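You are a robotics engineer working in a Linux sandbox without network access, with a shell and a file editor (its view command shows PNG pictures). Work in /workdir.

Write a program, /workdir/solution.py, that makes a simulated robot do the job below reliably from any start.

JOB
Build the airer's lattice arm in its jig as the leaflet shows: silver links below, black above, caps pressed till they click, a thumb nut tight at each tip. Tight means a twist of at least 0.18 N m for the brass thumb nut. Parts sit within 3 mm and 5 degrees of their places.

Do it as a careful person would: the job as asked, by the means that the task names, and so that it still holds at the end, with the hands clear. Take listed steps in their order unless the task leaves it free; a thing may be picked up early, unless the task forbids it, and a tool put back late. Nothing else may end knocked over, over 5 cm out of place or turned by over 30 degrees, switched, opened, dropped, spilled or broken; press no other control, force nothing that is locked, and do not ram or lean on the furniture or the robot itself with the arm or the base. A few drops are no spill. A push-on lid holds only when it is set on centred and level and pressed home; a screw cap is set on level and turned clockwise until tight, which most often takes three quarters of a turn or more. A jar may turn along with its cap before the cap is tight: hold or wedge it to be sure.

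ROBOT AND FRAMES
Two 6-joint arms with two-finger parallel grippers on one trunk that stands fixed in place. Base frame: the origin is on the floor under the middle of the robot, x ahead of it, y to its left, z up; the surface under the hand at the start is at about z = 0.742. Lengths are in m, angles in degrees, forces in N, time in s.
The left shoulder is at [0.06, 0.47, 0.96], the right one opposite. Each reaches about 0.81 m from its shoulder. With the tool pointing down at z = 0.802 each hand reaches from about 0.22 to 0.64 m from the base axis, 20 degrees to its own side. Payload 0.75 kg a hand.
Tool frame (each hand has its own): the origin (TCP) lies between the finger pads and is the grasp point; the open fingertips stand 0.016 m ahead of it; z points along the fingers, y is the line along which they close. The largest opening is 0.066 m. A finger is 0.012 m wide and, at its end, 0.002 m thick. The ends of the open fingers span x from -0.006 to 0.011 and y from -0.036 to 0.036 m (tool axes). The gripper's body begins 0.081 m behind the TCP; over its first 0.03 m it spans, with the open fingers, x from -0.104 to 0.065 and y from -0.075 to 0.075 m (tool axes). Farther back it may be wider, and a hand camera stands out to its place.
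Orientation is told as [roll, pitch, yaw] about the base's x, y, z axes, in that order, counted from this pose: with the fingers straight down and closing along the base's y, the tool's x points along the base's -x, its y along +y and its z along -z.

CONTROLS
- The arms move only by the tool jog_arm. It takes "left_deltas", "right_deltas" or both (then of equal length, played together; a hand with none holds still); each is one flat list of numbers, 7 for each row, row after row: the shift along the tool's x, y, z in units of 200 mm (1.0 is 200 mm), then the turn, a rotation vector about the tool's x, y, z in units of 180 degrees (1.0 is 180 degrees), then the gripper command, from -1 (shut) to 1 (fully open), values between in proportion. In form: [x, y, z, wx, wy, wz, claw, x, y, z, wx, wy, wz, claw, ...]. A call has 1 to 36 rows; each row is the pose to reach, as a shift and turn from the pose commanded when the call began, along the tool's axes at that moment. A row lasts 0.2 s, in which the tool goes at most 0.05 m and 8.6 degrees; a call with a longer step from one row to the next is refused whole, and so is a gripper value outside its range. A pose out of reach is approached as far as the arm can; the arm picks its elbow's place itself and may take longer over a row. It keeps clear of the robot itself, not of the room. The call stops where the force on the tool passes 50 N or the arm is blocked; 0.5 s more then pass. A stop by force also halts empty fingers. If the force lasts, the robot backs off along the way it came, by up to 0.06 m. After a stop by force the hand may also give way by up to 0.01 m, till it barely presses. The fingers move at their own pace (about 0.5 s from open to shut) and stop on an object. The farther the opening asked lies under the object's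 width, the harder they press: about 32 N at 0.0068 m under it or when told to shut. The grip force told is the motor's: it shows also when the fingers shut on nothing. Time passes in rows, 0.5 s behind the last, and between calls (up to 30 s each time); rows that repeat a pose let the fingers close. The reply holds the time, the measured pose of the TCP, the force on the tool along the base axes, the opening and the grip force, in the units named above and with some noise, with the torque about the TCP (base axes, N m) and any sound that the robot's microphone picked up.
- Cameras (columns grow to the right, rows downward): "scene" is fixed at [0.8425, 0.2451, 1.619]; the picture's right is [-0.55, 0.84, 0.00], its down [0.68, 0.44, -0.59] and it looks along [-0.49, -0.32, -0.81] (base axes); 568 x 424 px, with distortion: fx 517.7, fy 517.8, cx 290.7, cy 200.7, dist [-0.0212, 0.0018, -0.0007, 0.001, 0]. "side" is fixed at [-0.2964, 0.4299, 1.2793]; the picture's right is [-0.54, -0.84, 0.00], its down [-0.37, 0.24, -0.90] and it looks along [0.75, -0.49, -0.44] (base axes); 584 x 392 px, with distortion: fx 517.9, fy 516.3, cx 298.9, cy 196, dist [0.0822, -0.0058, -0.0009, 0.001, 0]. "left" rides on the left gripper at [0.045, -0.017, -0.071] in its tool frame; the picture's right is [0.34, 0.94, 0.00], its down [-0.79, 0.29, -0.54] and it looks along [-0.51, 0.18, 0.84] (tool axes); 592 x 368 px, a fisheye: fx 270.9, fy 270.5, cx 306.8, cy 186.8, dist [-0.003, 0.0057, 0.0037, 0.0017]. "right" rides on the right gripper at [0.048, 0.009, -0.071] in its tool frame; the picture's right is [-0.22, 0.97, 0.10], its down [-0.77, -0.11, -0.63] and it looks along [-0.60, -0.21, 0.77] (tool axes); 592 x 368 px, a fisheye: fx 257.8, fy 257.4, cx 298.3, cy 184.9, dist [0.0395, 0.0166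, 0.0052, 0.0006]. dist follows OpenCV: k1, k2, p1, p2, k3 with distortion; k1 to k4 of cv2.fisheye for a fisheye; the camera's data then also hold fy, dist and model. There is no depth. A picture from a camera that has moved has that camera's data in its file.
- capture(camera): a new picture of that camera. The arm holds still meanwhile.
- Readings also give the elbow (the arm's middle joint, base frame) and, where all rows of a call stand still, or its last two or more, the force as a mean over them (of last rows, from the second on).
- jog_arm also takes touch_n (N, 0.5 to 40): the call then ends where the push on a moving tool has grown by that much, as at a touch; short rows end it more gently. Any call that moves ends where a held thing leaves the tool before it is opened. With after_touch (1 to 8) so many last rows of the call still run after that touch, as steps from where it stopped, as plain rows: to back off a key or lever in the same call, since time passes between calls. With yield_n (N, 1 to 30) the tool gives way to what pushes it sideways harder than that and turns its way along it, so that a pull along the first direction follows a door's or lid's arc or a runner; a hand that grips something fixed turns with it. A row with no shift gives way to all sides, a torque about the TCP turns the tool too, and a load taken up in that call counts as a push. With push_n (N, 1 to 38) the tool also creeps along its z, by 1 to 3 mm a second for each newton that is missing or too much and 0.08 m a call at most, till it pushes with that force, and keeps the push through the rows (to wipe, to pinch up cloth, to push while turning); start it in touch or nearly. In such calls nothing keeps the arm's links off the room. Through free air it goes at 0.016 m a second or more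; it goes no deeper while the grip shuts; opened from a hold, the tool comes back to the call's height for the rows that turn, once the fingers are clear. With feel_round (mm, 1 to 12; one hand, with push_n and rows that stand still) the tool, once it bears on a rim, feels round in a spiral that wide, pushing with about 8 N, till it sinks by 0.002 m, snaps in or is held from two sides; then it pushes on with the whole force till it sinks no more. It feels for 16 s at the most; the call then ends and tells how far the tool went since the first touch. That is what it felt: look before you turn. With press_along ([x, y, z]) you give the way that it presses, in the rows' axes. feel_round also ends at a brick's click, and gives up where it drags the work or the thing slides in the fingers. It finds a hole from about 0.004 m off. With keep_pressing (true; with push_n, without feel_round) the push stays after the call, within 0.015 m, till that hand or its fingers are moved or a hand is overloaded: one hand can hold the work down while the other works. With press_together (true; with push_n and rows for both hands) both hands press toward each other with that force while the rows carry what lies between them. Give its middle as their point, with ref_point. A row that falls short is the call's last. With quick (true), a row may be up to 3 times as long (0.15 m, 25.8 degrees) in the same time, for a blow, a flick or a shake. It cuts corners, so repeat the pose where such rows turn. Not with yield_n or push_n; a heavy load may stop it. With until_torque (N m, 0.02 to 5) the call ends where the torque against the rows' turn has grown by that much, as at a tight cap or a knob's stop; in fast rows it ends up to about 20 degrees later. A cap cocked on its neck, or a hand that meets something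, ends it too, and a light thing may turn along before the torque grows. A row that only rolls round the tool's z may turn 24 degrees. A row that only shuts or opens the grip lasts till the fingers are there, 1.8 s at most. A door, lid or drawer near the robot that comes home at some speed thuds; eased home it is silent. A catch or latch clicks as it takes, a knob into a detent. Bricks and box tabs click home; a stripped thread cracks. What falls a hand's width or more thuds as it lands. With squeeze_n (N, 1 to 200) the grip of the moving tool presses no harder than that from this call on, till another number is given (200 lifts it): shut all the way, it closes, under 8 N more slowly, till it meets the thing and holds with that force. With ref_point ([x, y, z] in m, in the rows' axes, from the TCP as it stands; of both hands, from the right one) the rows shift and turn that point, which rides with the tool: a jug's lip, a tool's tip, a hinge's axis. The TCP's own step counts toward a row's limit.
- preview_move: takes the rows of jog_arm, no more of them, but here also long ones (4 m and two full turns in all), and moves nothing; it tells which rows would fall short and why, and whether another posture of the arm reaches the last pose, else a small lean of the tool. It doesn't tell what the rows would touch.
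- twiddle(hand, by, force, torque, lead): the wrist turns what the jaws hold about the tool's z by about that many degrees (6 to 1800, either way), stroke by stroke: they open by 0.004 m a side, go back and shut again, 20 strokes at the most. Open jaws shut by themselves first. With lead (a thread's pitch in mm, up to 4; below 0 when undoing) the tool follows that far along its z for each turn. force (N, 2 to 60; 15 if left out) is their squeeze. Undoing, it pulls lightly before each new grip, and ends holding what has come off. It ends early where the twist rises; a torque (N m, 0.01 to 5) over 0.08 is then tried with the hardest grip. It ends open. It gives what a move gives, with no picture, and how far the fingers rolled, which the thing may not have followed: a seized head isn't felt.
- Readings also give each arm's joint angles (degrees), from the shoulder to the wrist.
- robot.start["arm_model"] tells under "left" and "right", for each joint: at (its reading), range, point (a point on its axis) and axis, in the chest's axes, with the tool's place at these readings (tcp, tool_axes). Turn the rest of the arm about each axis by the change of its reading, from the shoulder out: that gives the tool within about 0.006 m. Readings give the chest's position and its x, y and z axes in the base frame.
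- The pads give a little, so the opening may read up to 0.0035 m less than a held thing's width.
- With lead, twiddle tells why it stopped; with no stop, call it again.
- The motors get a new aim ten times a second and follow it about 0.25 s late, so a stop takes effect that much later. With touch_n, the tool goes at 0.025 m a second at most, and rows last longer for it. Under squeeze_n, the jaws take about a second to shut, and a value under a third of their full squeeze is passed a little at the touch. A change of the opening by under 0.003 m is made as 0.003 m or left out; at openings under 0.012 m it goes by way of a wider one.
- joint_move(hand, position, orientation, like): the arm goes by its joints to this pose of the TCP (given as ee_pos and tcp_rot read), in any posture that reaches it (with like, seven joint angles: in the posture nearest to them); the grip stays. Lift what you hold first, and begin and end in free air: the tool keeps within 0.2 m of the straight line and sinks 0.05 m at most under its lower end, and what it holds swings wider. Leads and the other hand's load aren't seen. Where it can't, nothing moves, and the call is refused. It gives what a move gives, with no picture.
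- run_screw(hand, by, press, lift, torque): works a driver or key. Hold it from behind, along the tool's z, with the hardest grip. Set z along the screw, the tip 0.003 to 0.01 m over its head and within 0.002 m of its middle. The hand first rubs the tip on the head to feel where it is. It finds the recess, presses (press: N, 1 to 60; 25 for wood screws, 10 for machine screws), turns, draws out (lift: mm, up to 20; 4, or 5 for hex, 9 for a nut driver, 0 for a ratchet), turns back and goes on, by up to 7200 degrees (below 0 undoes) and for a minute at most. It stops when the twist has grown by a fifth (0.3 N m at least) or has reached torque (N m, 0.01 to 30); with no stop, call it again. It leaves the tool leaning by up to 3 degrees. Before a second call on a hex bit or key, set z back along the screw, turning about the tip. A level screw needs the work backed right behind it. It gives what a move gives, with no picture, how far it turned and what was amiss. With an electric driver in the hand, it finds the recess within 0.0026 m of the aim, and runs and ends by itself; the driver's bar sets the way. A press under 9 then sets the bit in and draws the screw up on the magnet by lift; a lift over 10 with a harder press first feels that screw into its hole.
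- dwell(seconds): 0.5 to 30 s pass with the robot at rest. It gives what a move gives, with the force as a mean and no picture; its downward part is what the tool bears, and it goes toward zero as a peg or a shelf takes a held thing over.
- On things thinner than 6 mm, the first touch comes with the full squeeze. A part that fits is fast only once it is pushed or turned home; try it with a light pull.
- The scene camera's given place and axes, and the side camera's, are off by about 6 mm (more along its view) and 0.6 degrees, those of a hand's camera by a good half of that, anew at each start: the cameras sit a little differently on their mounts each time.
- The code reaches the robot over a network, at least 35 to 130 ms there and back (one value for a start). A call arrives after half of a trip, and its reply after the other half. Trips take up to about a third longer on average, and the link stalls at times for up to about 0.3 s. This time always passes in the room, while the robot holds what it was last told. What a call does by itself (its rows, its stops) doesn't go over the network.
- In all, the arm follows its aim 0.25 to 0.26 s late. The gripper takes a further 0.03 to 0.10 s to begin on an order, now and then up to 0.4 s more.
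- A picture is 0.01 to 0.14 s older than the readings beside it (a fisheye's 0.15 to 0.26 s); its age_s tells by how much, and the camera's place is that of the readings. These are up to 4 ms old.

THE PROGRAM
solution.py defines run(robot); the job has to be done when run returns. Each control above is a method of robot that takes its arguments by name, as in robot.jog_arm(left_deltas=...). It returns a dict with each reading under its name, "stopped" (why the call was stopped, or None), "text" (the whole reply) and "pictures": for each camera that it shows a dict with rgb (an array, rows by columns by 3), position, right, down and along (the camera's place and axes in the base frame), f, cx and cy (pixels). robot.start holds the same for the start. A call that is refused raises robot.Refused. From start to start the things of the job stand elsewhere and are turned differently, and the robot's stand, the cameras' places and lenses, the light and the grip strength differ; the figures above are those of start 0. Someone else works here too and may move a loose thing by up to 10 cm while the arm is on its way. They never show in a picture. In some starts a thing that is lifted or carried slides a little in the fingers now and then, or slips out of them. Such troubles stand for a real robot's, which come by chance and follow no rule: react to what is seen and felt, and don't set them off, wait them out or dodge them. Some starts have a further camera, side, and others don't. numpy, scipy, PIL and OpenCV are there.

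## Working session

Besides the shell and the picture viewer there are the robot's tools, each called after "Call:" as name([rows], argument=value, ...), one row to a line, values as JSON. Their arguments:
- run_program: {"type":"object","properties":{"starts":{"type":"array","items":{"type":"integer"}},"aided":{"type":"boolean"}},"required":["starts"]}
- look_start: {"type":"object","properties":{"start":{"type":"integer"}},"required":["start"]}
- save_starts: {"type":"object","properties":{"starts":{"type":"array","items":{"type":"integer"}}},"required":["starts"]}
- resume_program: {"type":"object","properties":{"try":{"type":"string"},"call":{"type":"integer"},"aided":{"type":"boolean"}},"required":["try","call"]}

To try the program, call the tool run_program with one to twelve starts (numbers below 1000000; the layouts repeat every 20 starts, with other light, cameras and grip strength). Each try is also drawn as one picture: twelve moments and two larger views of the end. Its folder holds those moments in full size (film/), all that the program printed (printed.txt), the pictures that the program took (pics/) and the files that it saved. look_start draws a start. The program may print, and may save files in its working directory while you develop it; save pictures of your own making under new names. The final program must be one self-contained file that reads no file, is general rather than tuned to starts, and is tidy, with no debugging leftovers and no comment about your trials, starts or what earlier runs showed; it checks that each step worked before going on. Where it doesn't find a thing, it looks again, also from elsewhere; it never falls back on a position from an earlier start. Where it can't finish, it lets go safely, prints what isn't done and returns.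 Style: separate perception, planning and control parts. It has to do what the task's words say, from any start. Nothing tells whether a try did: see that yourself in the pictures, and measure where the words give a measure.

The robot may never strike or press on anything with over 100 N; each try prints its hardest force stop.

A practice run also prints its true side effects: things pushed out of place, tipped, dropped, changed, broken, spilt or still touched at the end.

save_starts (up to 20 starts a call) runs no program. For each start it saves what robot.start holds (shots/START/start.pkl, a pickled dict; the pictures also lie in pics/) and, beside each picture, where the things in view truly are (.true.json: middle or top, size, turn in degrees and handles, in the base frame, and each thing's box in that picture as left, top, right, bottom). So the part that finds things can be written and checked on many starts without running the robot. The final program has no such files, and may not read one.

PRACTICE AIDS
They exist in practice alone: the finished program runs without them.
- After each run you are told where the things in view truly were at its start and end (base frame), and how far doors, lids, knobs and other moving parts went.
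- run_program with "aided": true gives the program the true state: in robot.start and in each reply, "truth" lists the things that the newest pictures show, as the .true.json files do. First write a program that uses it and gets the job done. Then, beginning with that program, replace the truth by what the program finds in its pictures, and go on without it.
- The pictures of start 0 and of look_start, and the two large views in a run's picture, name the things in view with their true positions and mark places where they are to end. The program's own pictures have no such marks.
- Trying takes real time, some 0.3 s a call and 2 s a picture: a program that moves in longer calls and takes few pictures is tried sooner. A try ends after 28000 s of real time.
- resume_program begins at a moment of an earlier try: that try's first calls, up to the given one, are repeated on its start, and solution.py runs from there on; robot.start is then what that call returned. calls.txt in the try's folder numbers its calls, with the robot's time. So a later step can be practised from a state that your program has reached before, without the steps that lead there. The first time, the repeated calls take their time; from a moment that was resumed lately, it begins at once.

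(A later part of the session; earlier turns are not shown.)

View /workdir/v/a.png

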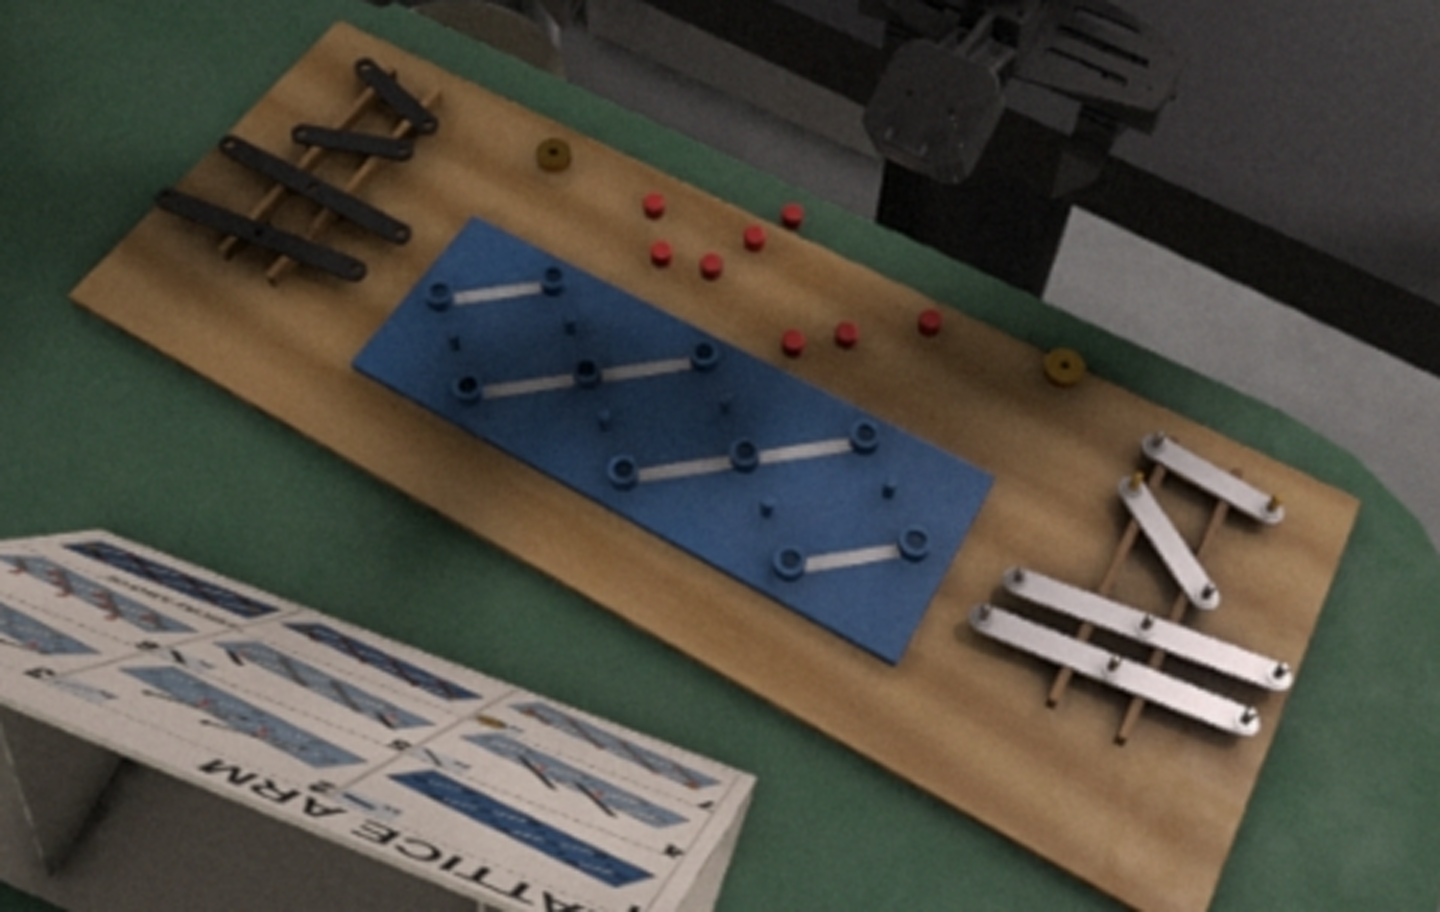

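View /workdir/v/b.png

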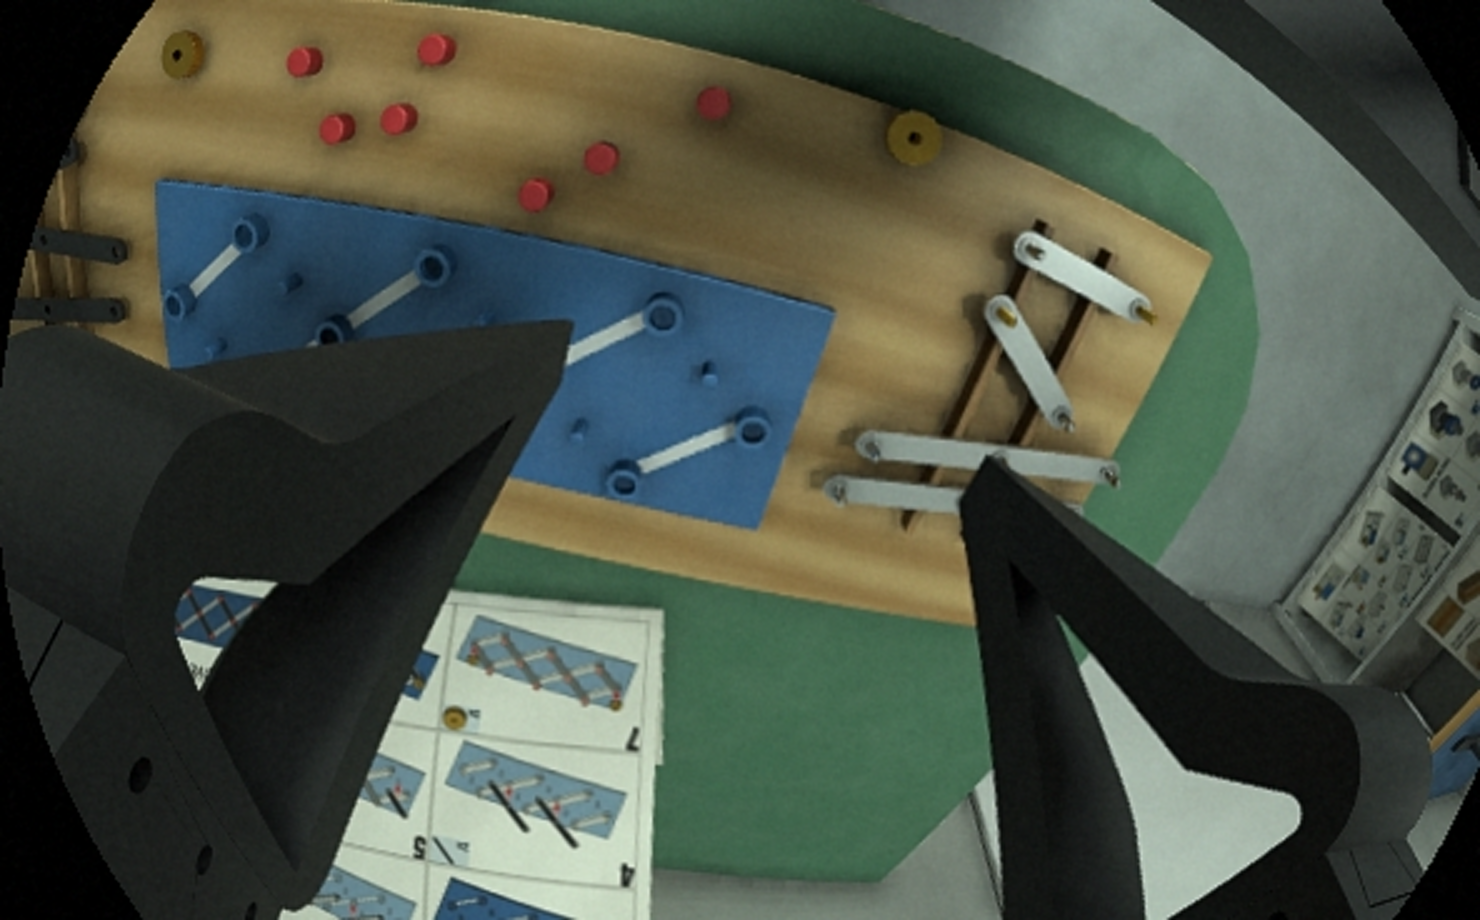

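View /workdir/v/c.png

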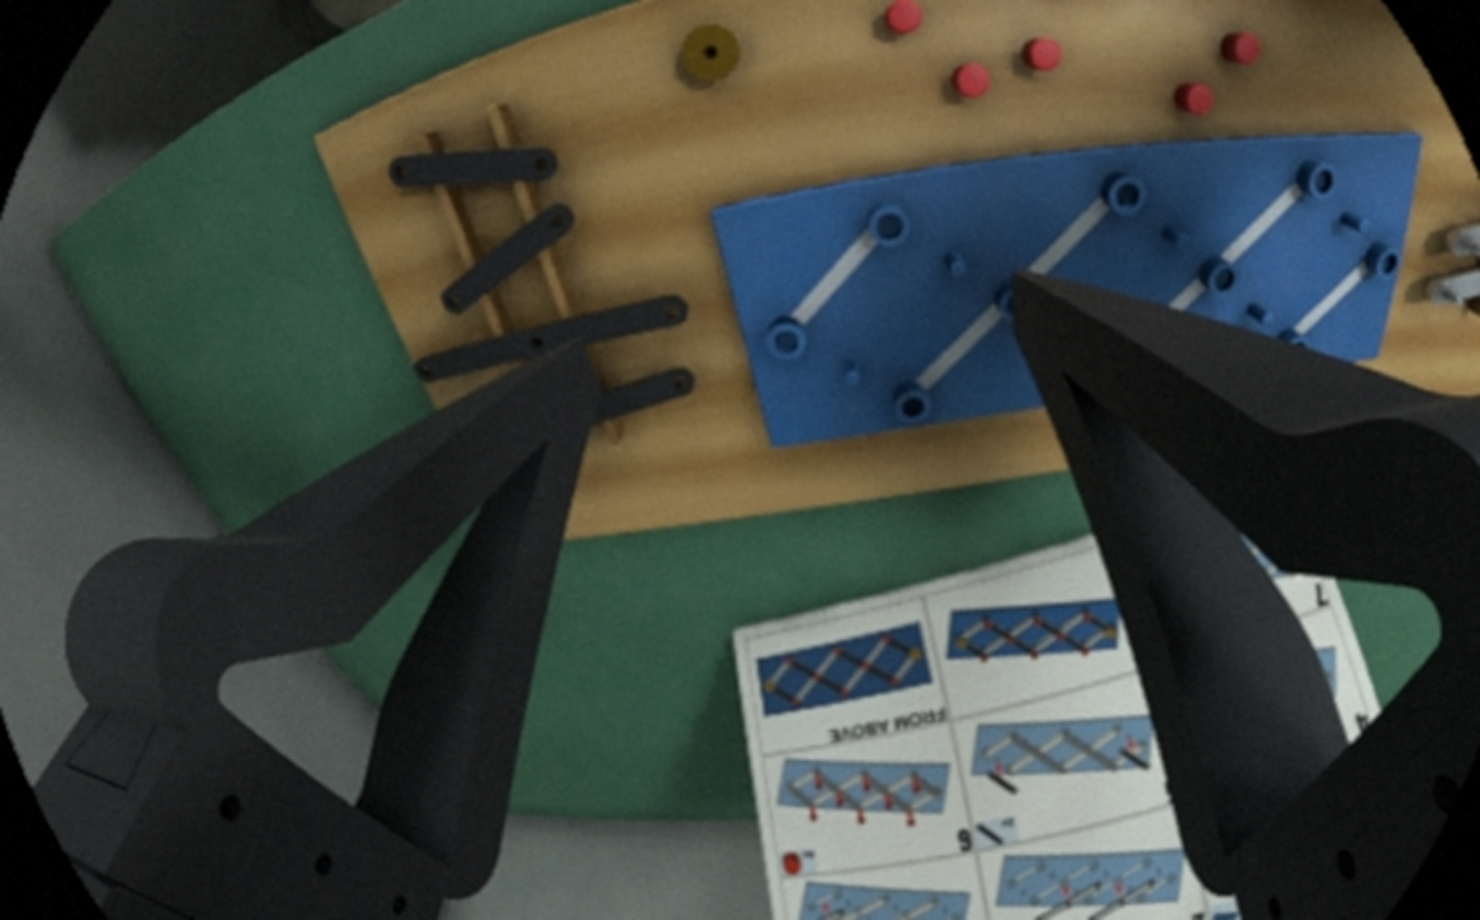

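View /workdir/v/d.png

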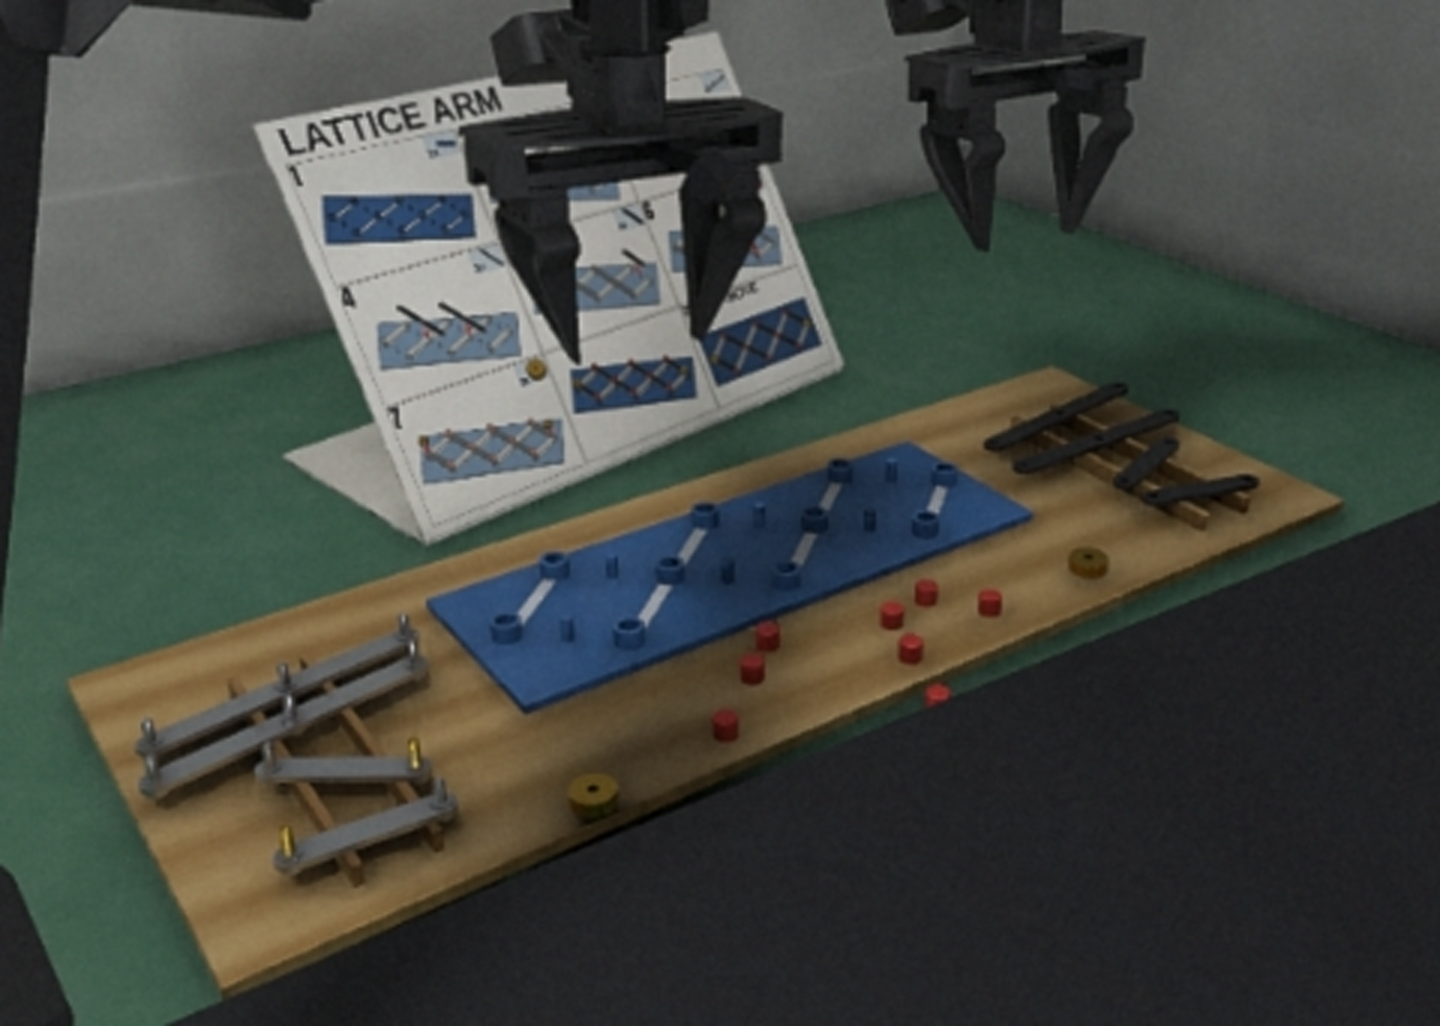

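```bash
cd /workdir; python3 -c "
import cv2,numpy as np
for k in range(0,20,6):
    ims=[cv2.imread(f'shots/{i}/pics/000_scene.png') for i in range(k,min(20,k+6))]
    print([i.shape for i in ims])
    ims=[cv2.resize(i,(710,530)) for i in ims]
    while len(ims)<6: ims.append(ims[0]*0)
    cv2.imwrite(f'v/m{k//6}.png',np.vstack([np.hstack(ims[:3]),np.hstack(ims[3:])]))
"
python3 -c "
import json,pickle,glob
for i in range(20):
    s=pickle.load(open(f'shots/{i}/start.pkl','rb'))
    print(i,list(s['pictures']),s['left_ee_pos'],s['right_ee_pos'],s['pictures']['scene']['position'],s['chest position'])
    T={}
    for f in glob.glob(f'shots/{i}/pics/*.true.json'):
        for t in json.load(open(f))['things']: T[(t['name'],tuple(t['centre']))]=t
    if i<3:
        for k,t in sorted(T.items()): print('   ',k,t['size'],t['yaw'],t['tilt'],t['foot_top_z'])
    else:
        print('    ',set((t['name'],tuple(t['size']),t['tilt']) for t in T.values()))
"
```

```text
[(424, 568, 3), (424, 568, 3), (424, 568, 3), (424, 568, 3), (424, 568, 3), (424, 568, 3)]
[(424, 568, 3), (424, 568, 3), (424, 568, 3), (424, 568, 3), (424, 568, 3), (424, 568, 3)]
[(424, 568, 3), (424, 568, 3), (424, 568, 3), (424, 568, 3), (424, 568, 3), (424, 568, 3)]
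[(424, 568, 3), (424, 568, 3)]
0 ['scene', 'right', 'left', 'side'] [0.3389, 0.0999, 0.9955] [0.3798, -0.175, 0.9838] [0.8425 0.2451 1.619 ] [-0.0001, -0.0, 0.9601]
    ('brass thumb nut', (0.29, 0.167, 0.759)) [0.024, 0.024, 0.012] 177.0 0 [0.753, 0.765]
    ('long black link', (0.441, -0.324, 0.769)) [0.164, 0.016, 0.004] 92.0 0 [0.767, 0.771]
    ('long black link', (0.49, -0.329, 0.769)) [0.164, 0.016, 0.004] 99.0 0 [0.767, 0.771]
    ('long silver link', (0.427, 0.278, 0.773)) [0.164, 0.016, 0.023] 100.0 0 [0.762, 0.785]
    ('long silver link', (0.459, 0.272, 0.773)) [0.164, 0.016, 0.023] 99.0 0 [0.762, 0.785]
    ('red pivot cap', (0.272, -0.043, 0.748)) [0.015, 0.015, 0.013] 62.0 0 [0.742, 0.754]
    ('red pivot cap', (0.305, 0.079, 0.759)) [0.015, 0.015, 0.013] -165.0 0 [0.753, 0.766]
    ('red pivot cap', (0.309, -0.052, 0.759)) [0.015, 0.015, 0.013] -50.0 0 [0.753, 0.766]
    ('red pivot cap', (0.323, -0.123, 0.759)) [0.015, 0.015, 0.013] -29.0 0 [0.753, 0.766]
    ('red pivot cap', (0.342, 0.038, 0.759)) [0.015, 0.015, 0.013] 68.0 0 [0.753, 0.766]
    ('red pivot cap', (0.344, -0.064, 0.759)) [0.015, 0.015, 0.013] -175.0 0 [0.753, 0.766]
    ('red pivot cap', (0.366, 0.012, 0.759)) [0.015, 0.015, 0.013] 56.0 0 [0.753, 0.766]
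    ('short black link', (0.346, -0.329, 0.769)) [0.09, 0.016, 0.004] -104.0 0 [0.767, 0.771]
    ('short black link', (0.396, -0.327, 0.769)) [0.09, 0.016, 0.004] -69.0 0 [0.767, 0.771]
    ('short silver link', (0.318, 0.274, 0.775)) [0.09, 0.016, 0.026] -93.0 0 [0.762, 0.788]
    ('short silver link', (0.371, 0.268, 0.775)) [0.09, 0.016, 0.026] 57.0 0 [0.762, 0.788]
1 ['scene', 'right', 'left', 'side'] [0.318, 0.1566, 1.025] [0.2803, -0.0768, 1.0707] [0.9303 0.0967 1.6393] [0.0, -0.0002, 0.9601]
    ('brass thumb nut', (0.356, 0.228, 0.765)) [0.025, 0.025, 0.012] 35.0 0 [0.759, 0.771]
    ('long black link', (0.512, -0.288, 0.775)) [0.167, 0.016, 0.004] -103.0 0 [0.773, 0.777]
    ('long black link', (0.554, -0.282, 0.775)) [0.167, 0.016, 0.004] -99.0 0 [0.773, 0.777]
    ('long silver link', (0.472, 0.326, 0.78)) [0.167, 0.016, 0.024] 109.0 0 [0.768, 0.791]
    ('long silver link', (0.532, 0.322, 0.78)) [0.167, 0.016, 0.024] 112.0 0 [0.768, 0.791]
    ('red pivot cap', (0.326, 0.091, 0.754)) [0.015, 0.015, 0.013] 100.0 0 [0.747, 0.76]
    ('red pivot cap', (0.361, -0.086, 0.765)) [0.015, 0.015, 0.013] -93.0 0 [0.759, 0.772]
    ('red pivot cap', (0.368, -0.047, 0.765)) [0.015, 0.015, 0.013] -152.0 0 [0.759, 0.772]
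    ('red pivot cap', (0.374, 0.059, 0.765)) [0.015, 0.015, 0.013] 123.0 0 [0.759, 0.772]
    ('red pivot cap', (0.377, 0.024, 0.765)) [0.015, 0.015, 0.013] -8.0 0 [0.759, 0.772]
    ('red pivot cap', (0.409, 0.129, 0.765)) [0.015, 0.015, 0.013] -113.0 0 [0.759, 0.772]
    ('red pivot cap', (0.414, -0.021, 0.765)) [0.015, 0.015, 0.013] 94.0 0 [0.759, 0.772]
    ('short black link', (0.415, -0.288, 0.775)) [0.092, 0.016, 0.004] 119.0 0 [0.773, 0.777]
    ('short black link', (0.462, -0.286, 0.775)) [0.092, 0.016, 0.004] -91.0 0 [0.773, 0.777]
    ('short silver link', (0.372, 0.309, 0.781)) [0.092, 0.016, 0.026] 94.0 0 [0.768, 0.794]
    ('short silver link', (0.403, 0.317, 0.781)) [0.092, 0.016, 0.026] -90.0 0 [0.768, 0.794]
2 ['scene', 'right', 'left', 'side'] [0.3347, 0.1173, 1.0233] [0.2717, -0.1014, 1.073] [0.0819 0.8246 1.0761] [0.0001, 0.0001, 0.96]
    ('brass thumb nut', (0.3, 0.191, 0.766)) [0.026, 0.026, 0.012] -30.0 0 [0.76, 0.772]
    ('long black link', (0.482, -0.3, 0.776)) [0.172, 0.016, 0.004] -79.0 0 [0.774, 0.778]
    ('long black link', (0.531, -0.292, 0.776)) [0.172, 0.016, 0.004] 97.0 0 [0.774, 0.778]
    ('long silver link', (0.418, 0.304, 0.781)) [0.172, 0.016, 0.025] 102.0 0 [0.769, 0.793]
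    ('long silver link', (0.468, 0.298, 0.781)) [0.172, 0.016, 0.025] 96.0 0 [0.769, 0.793]
    ('red pivot cap', (0.281, 0.11, 0.754)) [0.015, 0.015, 0.013] 18.0 0 [0.748, 0.761]
    ('red pivot cap', (0.304, -0.075, 0.754)) [0.015, 0.015, 0.013] -56.0 0 [0.748, 0.761]
    ('red pivot cap', (0.312, -0.146, 0.754)) [0.015, 0.015, 0.013] -21.0 0 [0.748, 0.761]
    ('red pivot cap', (0.327, -0.014, 0.766)) [0.015, 0.015, 0.013] 125.0 0 [0.76, 0.773]
    ('red pivot cap', (0.331, 0.072, 0.766)) [0.015, 0.015, 0.013] 74.0 0 [0.76, 0.773]
    ('red pivot cap', (0.345, -0.036, 0.766)) [0.015, 0.015, 0.013] -73.0 0 [0.76, 0.773]
    ('red pivot cap', (0.351, -0.001, 0.766)) [0.015, 0.015, 0.013] 75.0 0 [0.76, 0.773]
    ('short black link', (0.386, -0.313, 0.776)) [0.094, 0.016, 0.004] -72.0 0 [0.774, 0.778]
    ('short black link', (0.442, -0.3, 0.776)) [0.094, 0.016, 0.004] -73.0 0 [0.774, 0.778]
    ('short silver link', (0.328, 0.292, 0.782)) [0.094, 0.016, 0.027] -81.0 0 [0.769, 0.796]
    ('short silver link', (0.377, 0.279, 0.782)) [0.094, 0.016, 0.027] -87.0 0 [0.769, 0.796]
3 ['scene', 'right', 'left', 'side'] [0.3399, 0.1012, 1.027] [0.2655, -0.1166, 1.0848] [0.2355 0.7259 1.4379] [-0.0002, -0.0, 0.9598]
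     {('short silver link', (0.087, 0.015, 0.025), 0), ('brass thumb nut', (0.024, 0.024, 0.011), 0), ('short black link', (0.087, 0.015, 0.004), 0), ('long black link', (0.159, 0.015, 0.004), 0), ('red pivot cap', (0.014, 0.014, 0.012), 0), ('long silver link', (0.159, 0.015, 0.023), 0)}
4 ['scene', 'right', 'left', 'side'] [0.3368, 0.1096, 0.9888] [0.3731, -0.1893, 0.9991] [0.3653 0.8355 1.1492] [0.0, -0.0, 0.9599]
     {('long black link', (0.167, 0.016, 0.004), 0), ('red pivot cap', (0.015, 0.015, 0.013), 0), ('long silver link', (0.167, 0.016, 0.024), 0), ('brass thumb nut', (0.025, 0.025, 0.012), 0), ('short black link', (0.092, 0.016, 0.004), 0), ('short silver link', (0.092, 0.016, 0.026), 0)}
5 ['scene', 'right', 'left', 'side'] [0.3315, 0.1256, 1.0429] [0.3258, -0.1395, 1.0067] [ 0.9554 -0.1298  1.5989] [0.0001, -0.0003, 0.9599]
     {('brass thumb nut', (0.024, 0.024, 0.011), 0), ('short black link', (0.088, 0.015, 0.004), 0), ('red pivot cap', (0.014, 0.014, 0.012), 0), ('long silver link', (0.161, 0.015, 0.023), 0), ('short silver link', (0.088, 0.015, 0.025), 0), ('long black link', (0.161, 0.015, 0.004), 0)}
6 ['scene', 'right', 'left', 'side'] [0.3181, 0.1555, 1.0542] [0.3339, -0.1181, 1.0103] [0.0809 0.7448 1.3577] [0.0002, 0.0001, 0.9601]
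     {('long silver link', (0.157, 0.015, 0.022), 0), ('red pivot cap', (0.014, 0.014, 0.012), 0), ('long black link', (0.157, 0.015, 0.004), 0), ('short black link', (0.086, 0.015, 0.004), 0), ('short silver link', (0.086, 0.015, 0.025), 0), ('brass thumb nut', (0.023, 0.023, 0.011), 0)}
7 ['scene', 'right', 'left', 'side'] [0.4121, 0.3521, 0.9949] [0.2875, -0.0384, 1.0646] [0.9144 0.1915 1.6047] [-0.0001, 0.0, 0.9599]
     {('brass thumb nut', (0.026, 0.026, 0.012), 0), ('short silver link', (0.095, 0.017, 0.027), 0), ('long black link', (0.174, 0.017, 0.004), 0), ('red pivot cap', (0.016, 0.016, 0.013), 0), ('long silver link', (0.174, 0.017, 0.025), 0), ('short black link', (0.095, 0.017, 0.004), 0)}
8 ['scene', 'right', 'left', 'side'] [0.3394, 0.1023, 1.034] [0.373, -0.1881, 1.0035] [0.131  0.7217 1.3539] [0.0, -0.0001, 0.96]
     {('brass thumb nut', (0.024, 0.024, 0.011), 0), ('short black link', (0.088, 0.015, 0.004), 0), ('red pivot cap', (0.014, 0.014, 0.012), 0), ('long silver link', (0.161, 0.015, 0.023), 0), ('short silver link', (0.088, 0.015, 0.025), 0), ('long black link', (0.161, 0.015, 0.004), 0)}
9 ['scene', 'right', 'left', 'side'] [0.2668, 0.1155, 1.0804] [0.3725, -0.1904, 1.0033] [ 0.8437 -0.2893  1.6012] [0.0001, 0.0001, 0.9602]
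     {('brass thumb nut', (0.024, 0.024, 0.012), 0), ('long black link', (0.164, 0.016, 0.004), 0), ('red pivot cap', (0.015, 0.015, 0.013), 0), ('long silver link', (0.164, 0.016, 0.023), 0), ('short black link', (0.09, 0.016, 0.004), 0), ('short silver link', (0.09, 0.016, 0.026), 0)}
10 ['scene', 'right', 'left', 'side'] [0.4189, 0.2453, 1.0018] [0.3199, -0.1528, 1.0565] [-0.2055  0.3483  1.4964] [0.0, 0.0001, 0.9601]
     {('short silver link', (0.087, 0.015, 0.025), 0), ('brass thumb nut', (0.024, 0.024, 0.011), 0), ('short black link', (0.087, 0.015, 0.004), 0), ('long black link', (0.159, 0.015, 0.004), 0), ('red pivot cap', (0.014, 0.014, 0.012), 0), ('long silver link', (0.159, 0.015, 0.023), 0)}
11 ['scene', 'right', 'left', 'side'] [0.2799, 0.0753, 1.0548] [0.41, -0.3268, 0.9905] [0.0421 0.728  1.1898] [-0.0002, 0.0001, 0.9598]
     {('long silver link', (0.157, 0.015, 0.022), 0), ('brass thumb nut', (0.023, 0.023, 0.011), 50), ('red pivot cap', (0.014, 0.014, 0.012), 0), ('long black link', (0.157, 0.015, 0.004), 0), ('short black link', (0.086, 0.015, 0.004), 0), ('short silver link', (0.086, 0.015, 0.025), 0)}
12 ['scene', 'right', 'left', 'side'] [0.2715, 0.1045, 1.0724] [0.3781, -0.1782, 0.9875] [0.8644 0.2218 1.6233] [0.0, 0.0, 0.96]
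     {('red pivot cap', (0.016, 0.016, 0.014), 0), ('short silver link', (0.099, 0.017, 0.028), 0), ('red pivot cap', (0.016, 0.016, 0.014), 87), ('long silver link', (0.18, 0.017, 0.026), 0), ('short black link', (0.099, 0.017, 0.004), 0), ('brass thumb nut', (0.027, 0.027, 0.013), 0), ('long black link', (0.18, 0.017, 0.004), 0)}
13 ['scene', 'right', 'left', 'side'] [0.3287, 0.1319, 1.016] [0.3752, -0.185, 1.0122] [-0.3008 -0.4909  1.2425] [-0.0001, 0.0001, 0.9601]
     {('red pivot cap', (0.015, 0.015, 0.013), 0), ('long black link', (0.168, 0.016, 0.004), 0), ('brass thumb nut', (0.025, 0.025, 0.012), 0), ('long silver link', (0.168, 0.016, 0.024), 0), ('short black link', (0.092, 0.016, 0.004), 0), ('short silver link', (0.092, 0.016, 0.027), 0), ('red pivot cap', (0.015, 0.015, 0.013), 88)}
14 ['scene', 'right', 'left', 'side'] [0.3088, 0.1738, 1.0937] [0.3205, -0.1511, 1.0634] [0.632  0.0166 1.7795] [0.0, -0.0, 0.9598]
     {('long black link', (0.16, 0.015, 0.004), 0), ('short silver link', (0.087, 0.015, 0.025), 0), ('brass thumb nut', (0.024, 0.024, 0.011), 0), ('short black link', (0.087, 0.015, 0.004), 0), ('red pivot cap', (0.014, 0.014, 0.012), 0), ('long silver link', (0.16, 0.015, 0.023), 0)}
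15 ['scene', 'right', 'left', 'side'] [0.3229, 0.1463, 1.0472] [0.2762, -0.088, 1.0586] [0.1837 0.7469 1.3743] [-0.0002, -0.0, 0.96]
     {('red pivot cap', (0.016, 0.016, 0.014), 0), ('red pivot cap', (0.016, 0.016, 0.014), 180), ('short silver link', (0.098, 0.017, 0.028), 0), ('long silver link', (0.18, 0.017, 0.026), 0), ('brass thumb nut', (0.027, 0.027, 0.013), 0), ('short black link', (0.098, 0.017, 0.004), 0), ('long black link', (0.18, 0.017, 0.004), 0)}
16 ['scene', 'right', 'left', 'side'] [0.3597, 0.2147, 1.0576] [0.3464, -0.0707, 0.9977] [0.2262 0.9331 1.163 ] [0.0, -0.0001, 0.96]
     {('red pivot cap', (0.015, 0.015, 0.013), 0), ('long black link', (0.168, 0.016, 0.004), 0), ('brass thumb nut', (0.025, 0.025, 0.012), 0), ('long silver link', (0.168, 0.016, 0.024), 0), ('short black link', (0.092, 0.016, 0.004), 0), ('short silver link', (0.092, 0.016, 0.027), 0)}
17 ['scene', 'right', 'left', 'side'] [0.3641, 0.2061, 1.0216] [0.2745, -0.0952, 1.0745] [0.0054 0.785  1.249 ] [0.0001, 0.0, 0.9602]
     {('red pivot cap', (0.016, 0.016, 0.014), 0), ('long black link', (0.179, 0.017, 0.004), 0), ('long silver link', (0.179, 0.017, 0.026), 0), ('short silver link', (0.098, 0.017, 0.028), 0), ('brass thumb nut', (0.027, 0.027, 0.013), 0), ('short black link', (0.098, 0.017, 0.004), 0)}
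18 ['scene', 'right', 'left', 'side'] [0.3424, 0.0901, 1.0317] [0.4246, -0.2626, 1.0146] [0.4481 0.4828 1.6549] [-0.0001, 0.0, 0.9599]
     {('short silver link', (0.087, 0.015, 0.025), 0), ('brass thumb nut', (0.024, 0.024, 0.011), 0), ('short black link', (0.087, 0.015, 0.004), 0), ('long black link', (0.159, 0.015, 0.004), 0), ('red pivot cap', (0.014, 0.014, 0.012), 0), ('long silver link', (0.159, 0.015, 0.023), 0)}
19 ['scene', 'right', 'left', 'side'] [0.3378, 0.1059, 0.993] [0.3082, -0.1756, 1.0848] [0.3231 0.8125 1.1168] [0.0001, 0.0001, 0.96]
     {('red pivot cap', (0.016, 0.016, 0.014), 0), ('short silver link', (0.096, 0.017, 0.028), 0), ('short black link', (0.096, 0.017, 0.004), 0), ('brass thumb nut', (0.026, 0.026, 0.013), 0), ('long black link', (0.176, 0.017, 0.004), 0), ('long silver link', (0.176, 0.017, 0.025), 0)}
```

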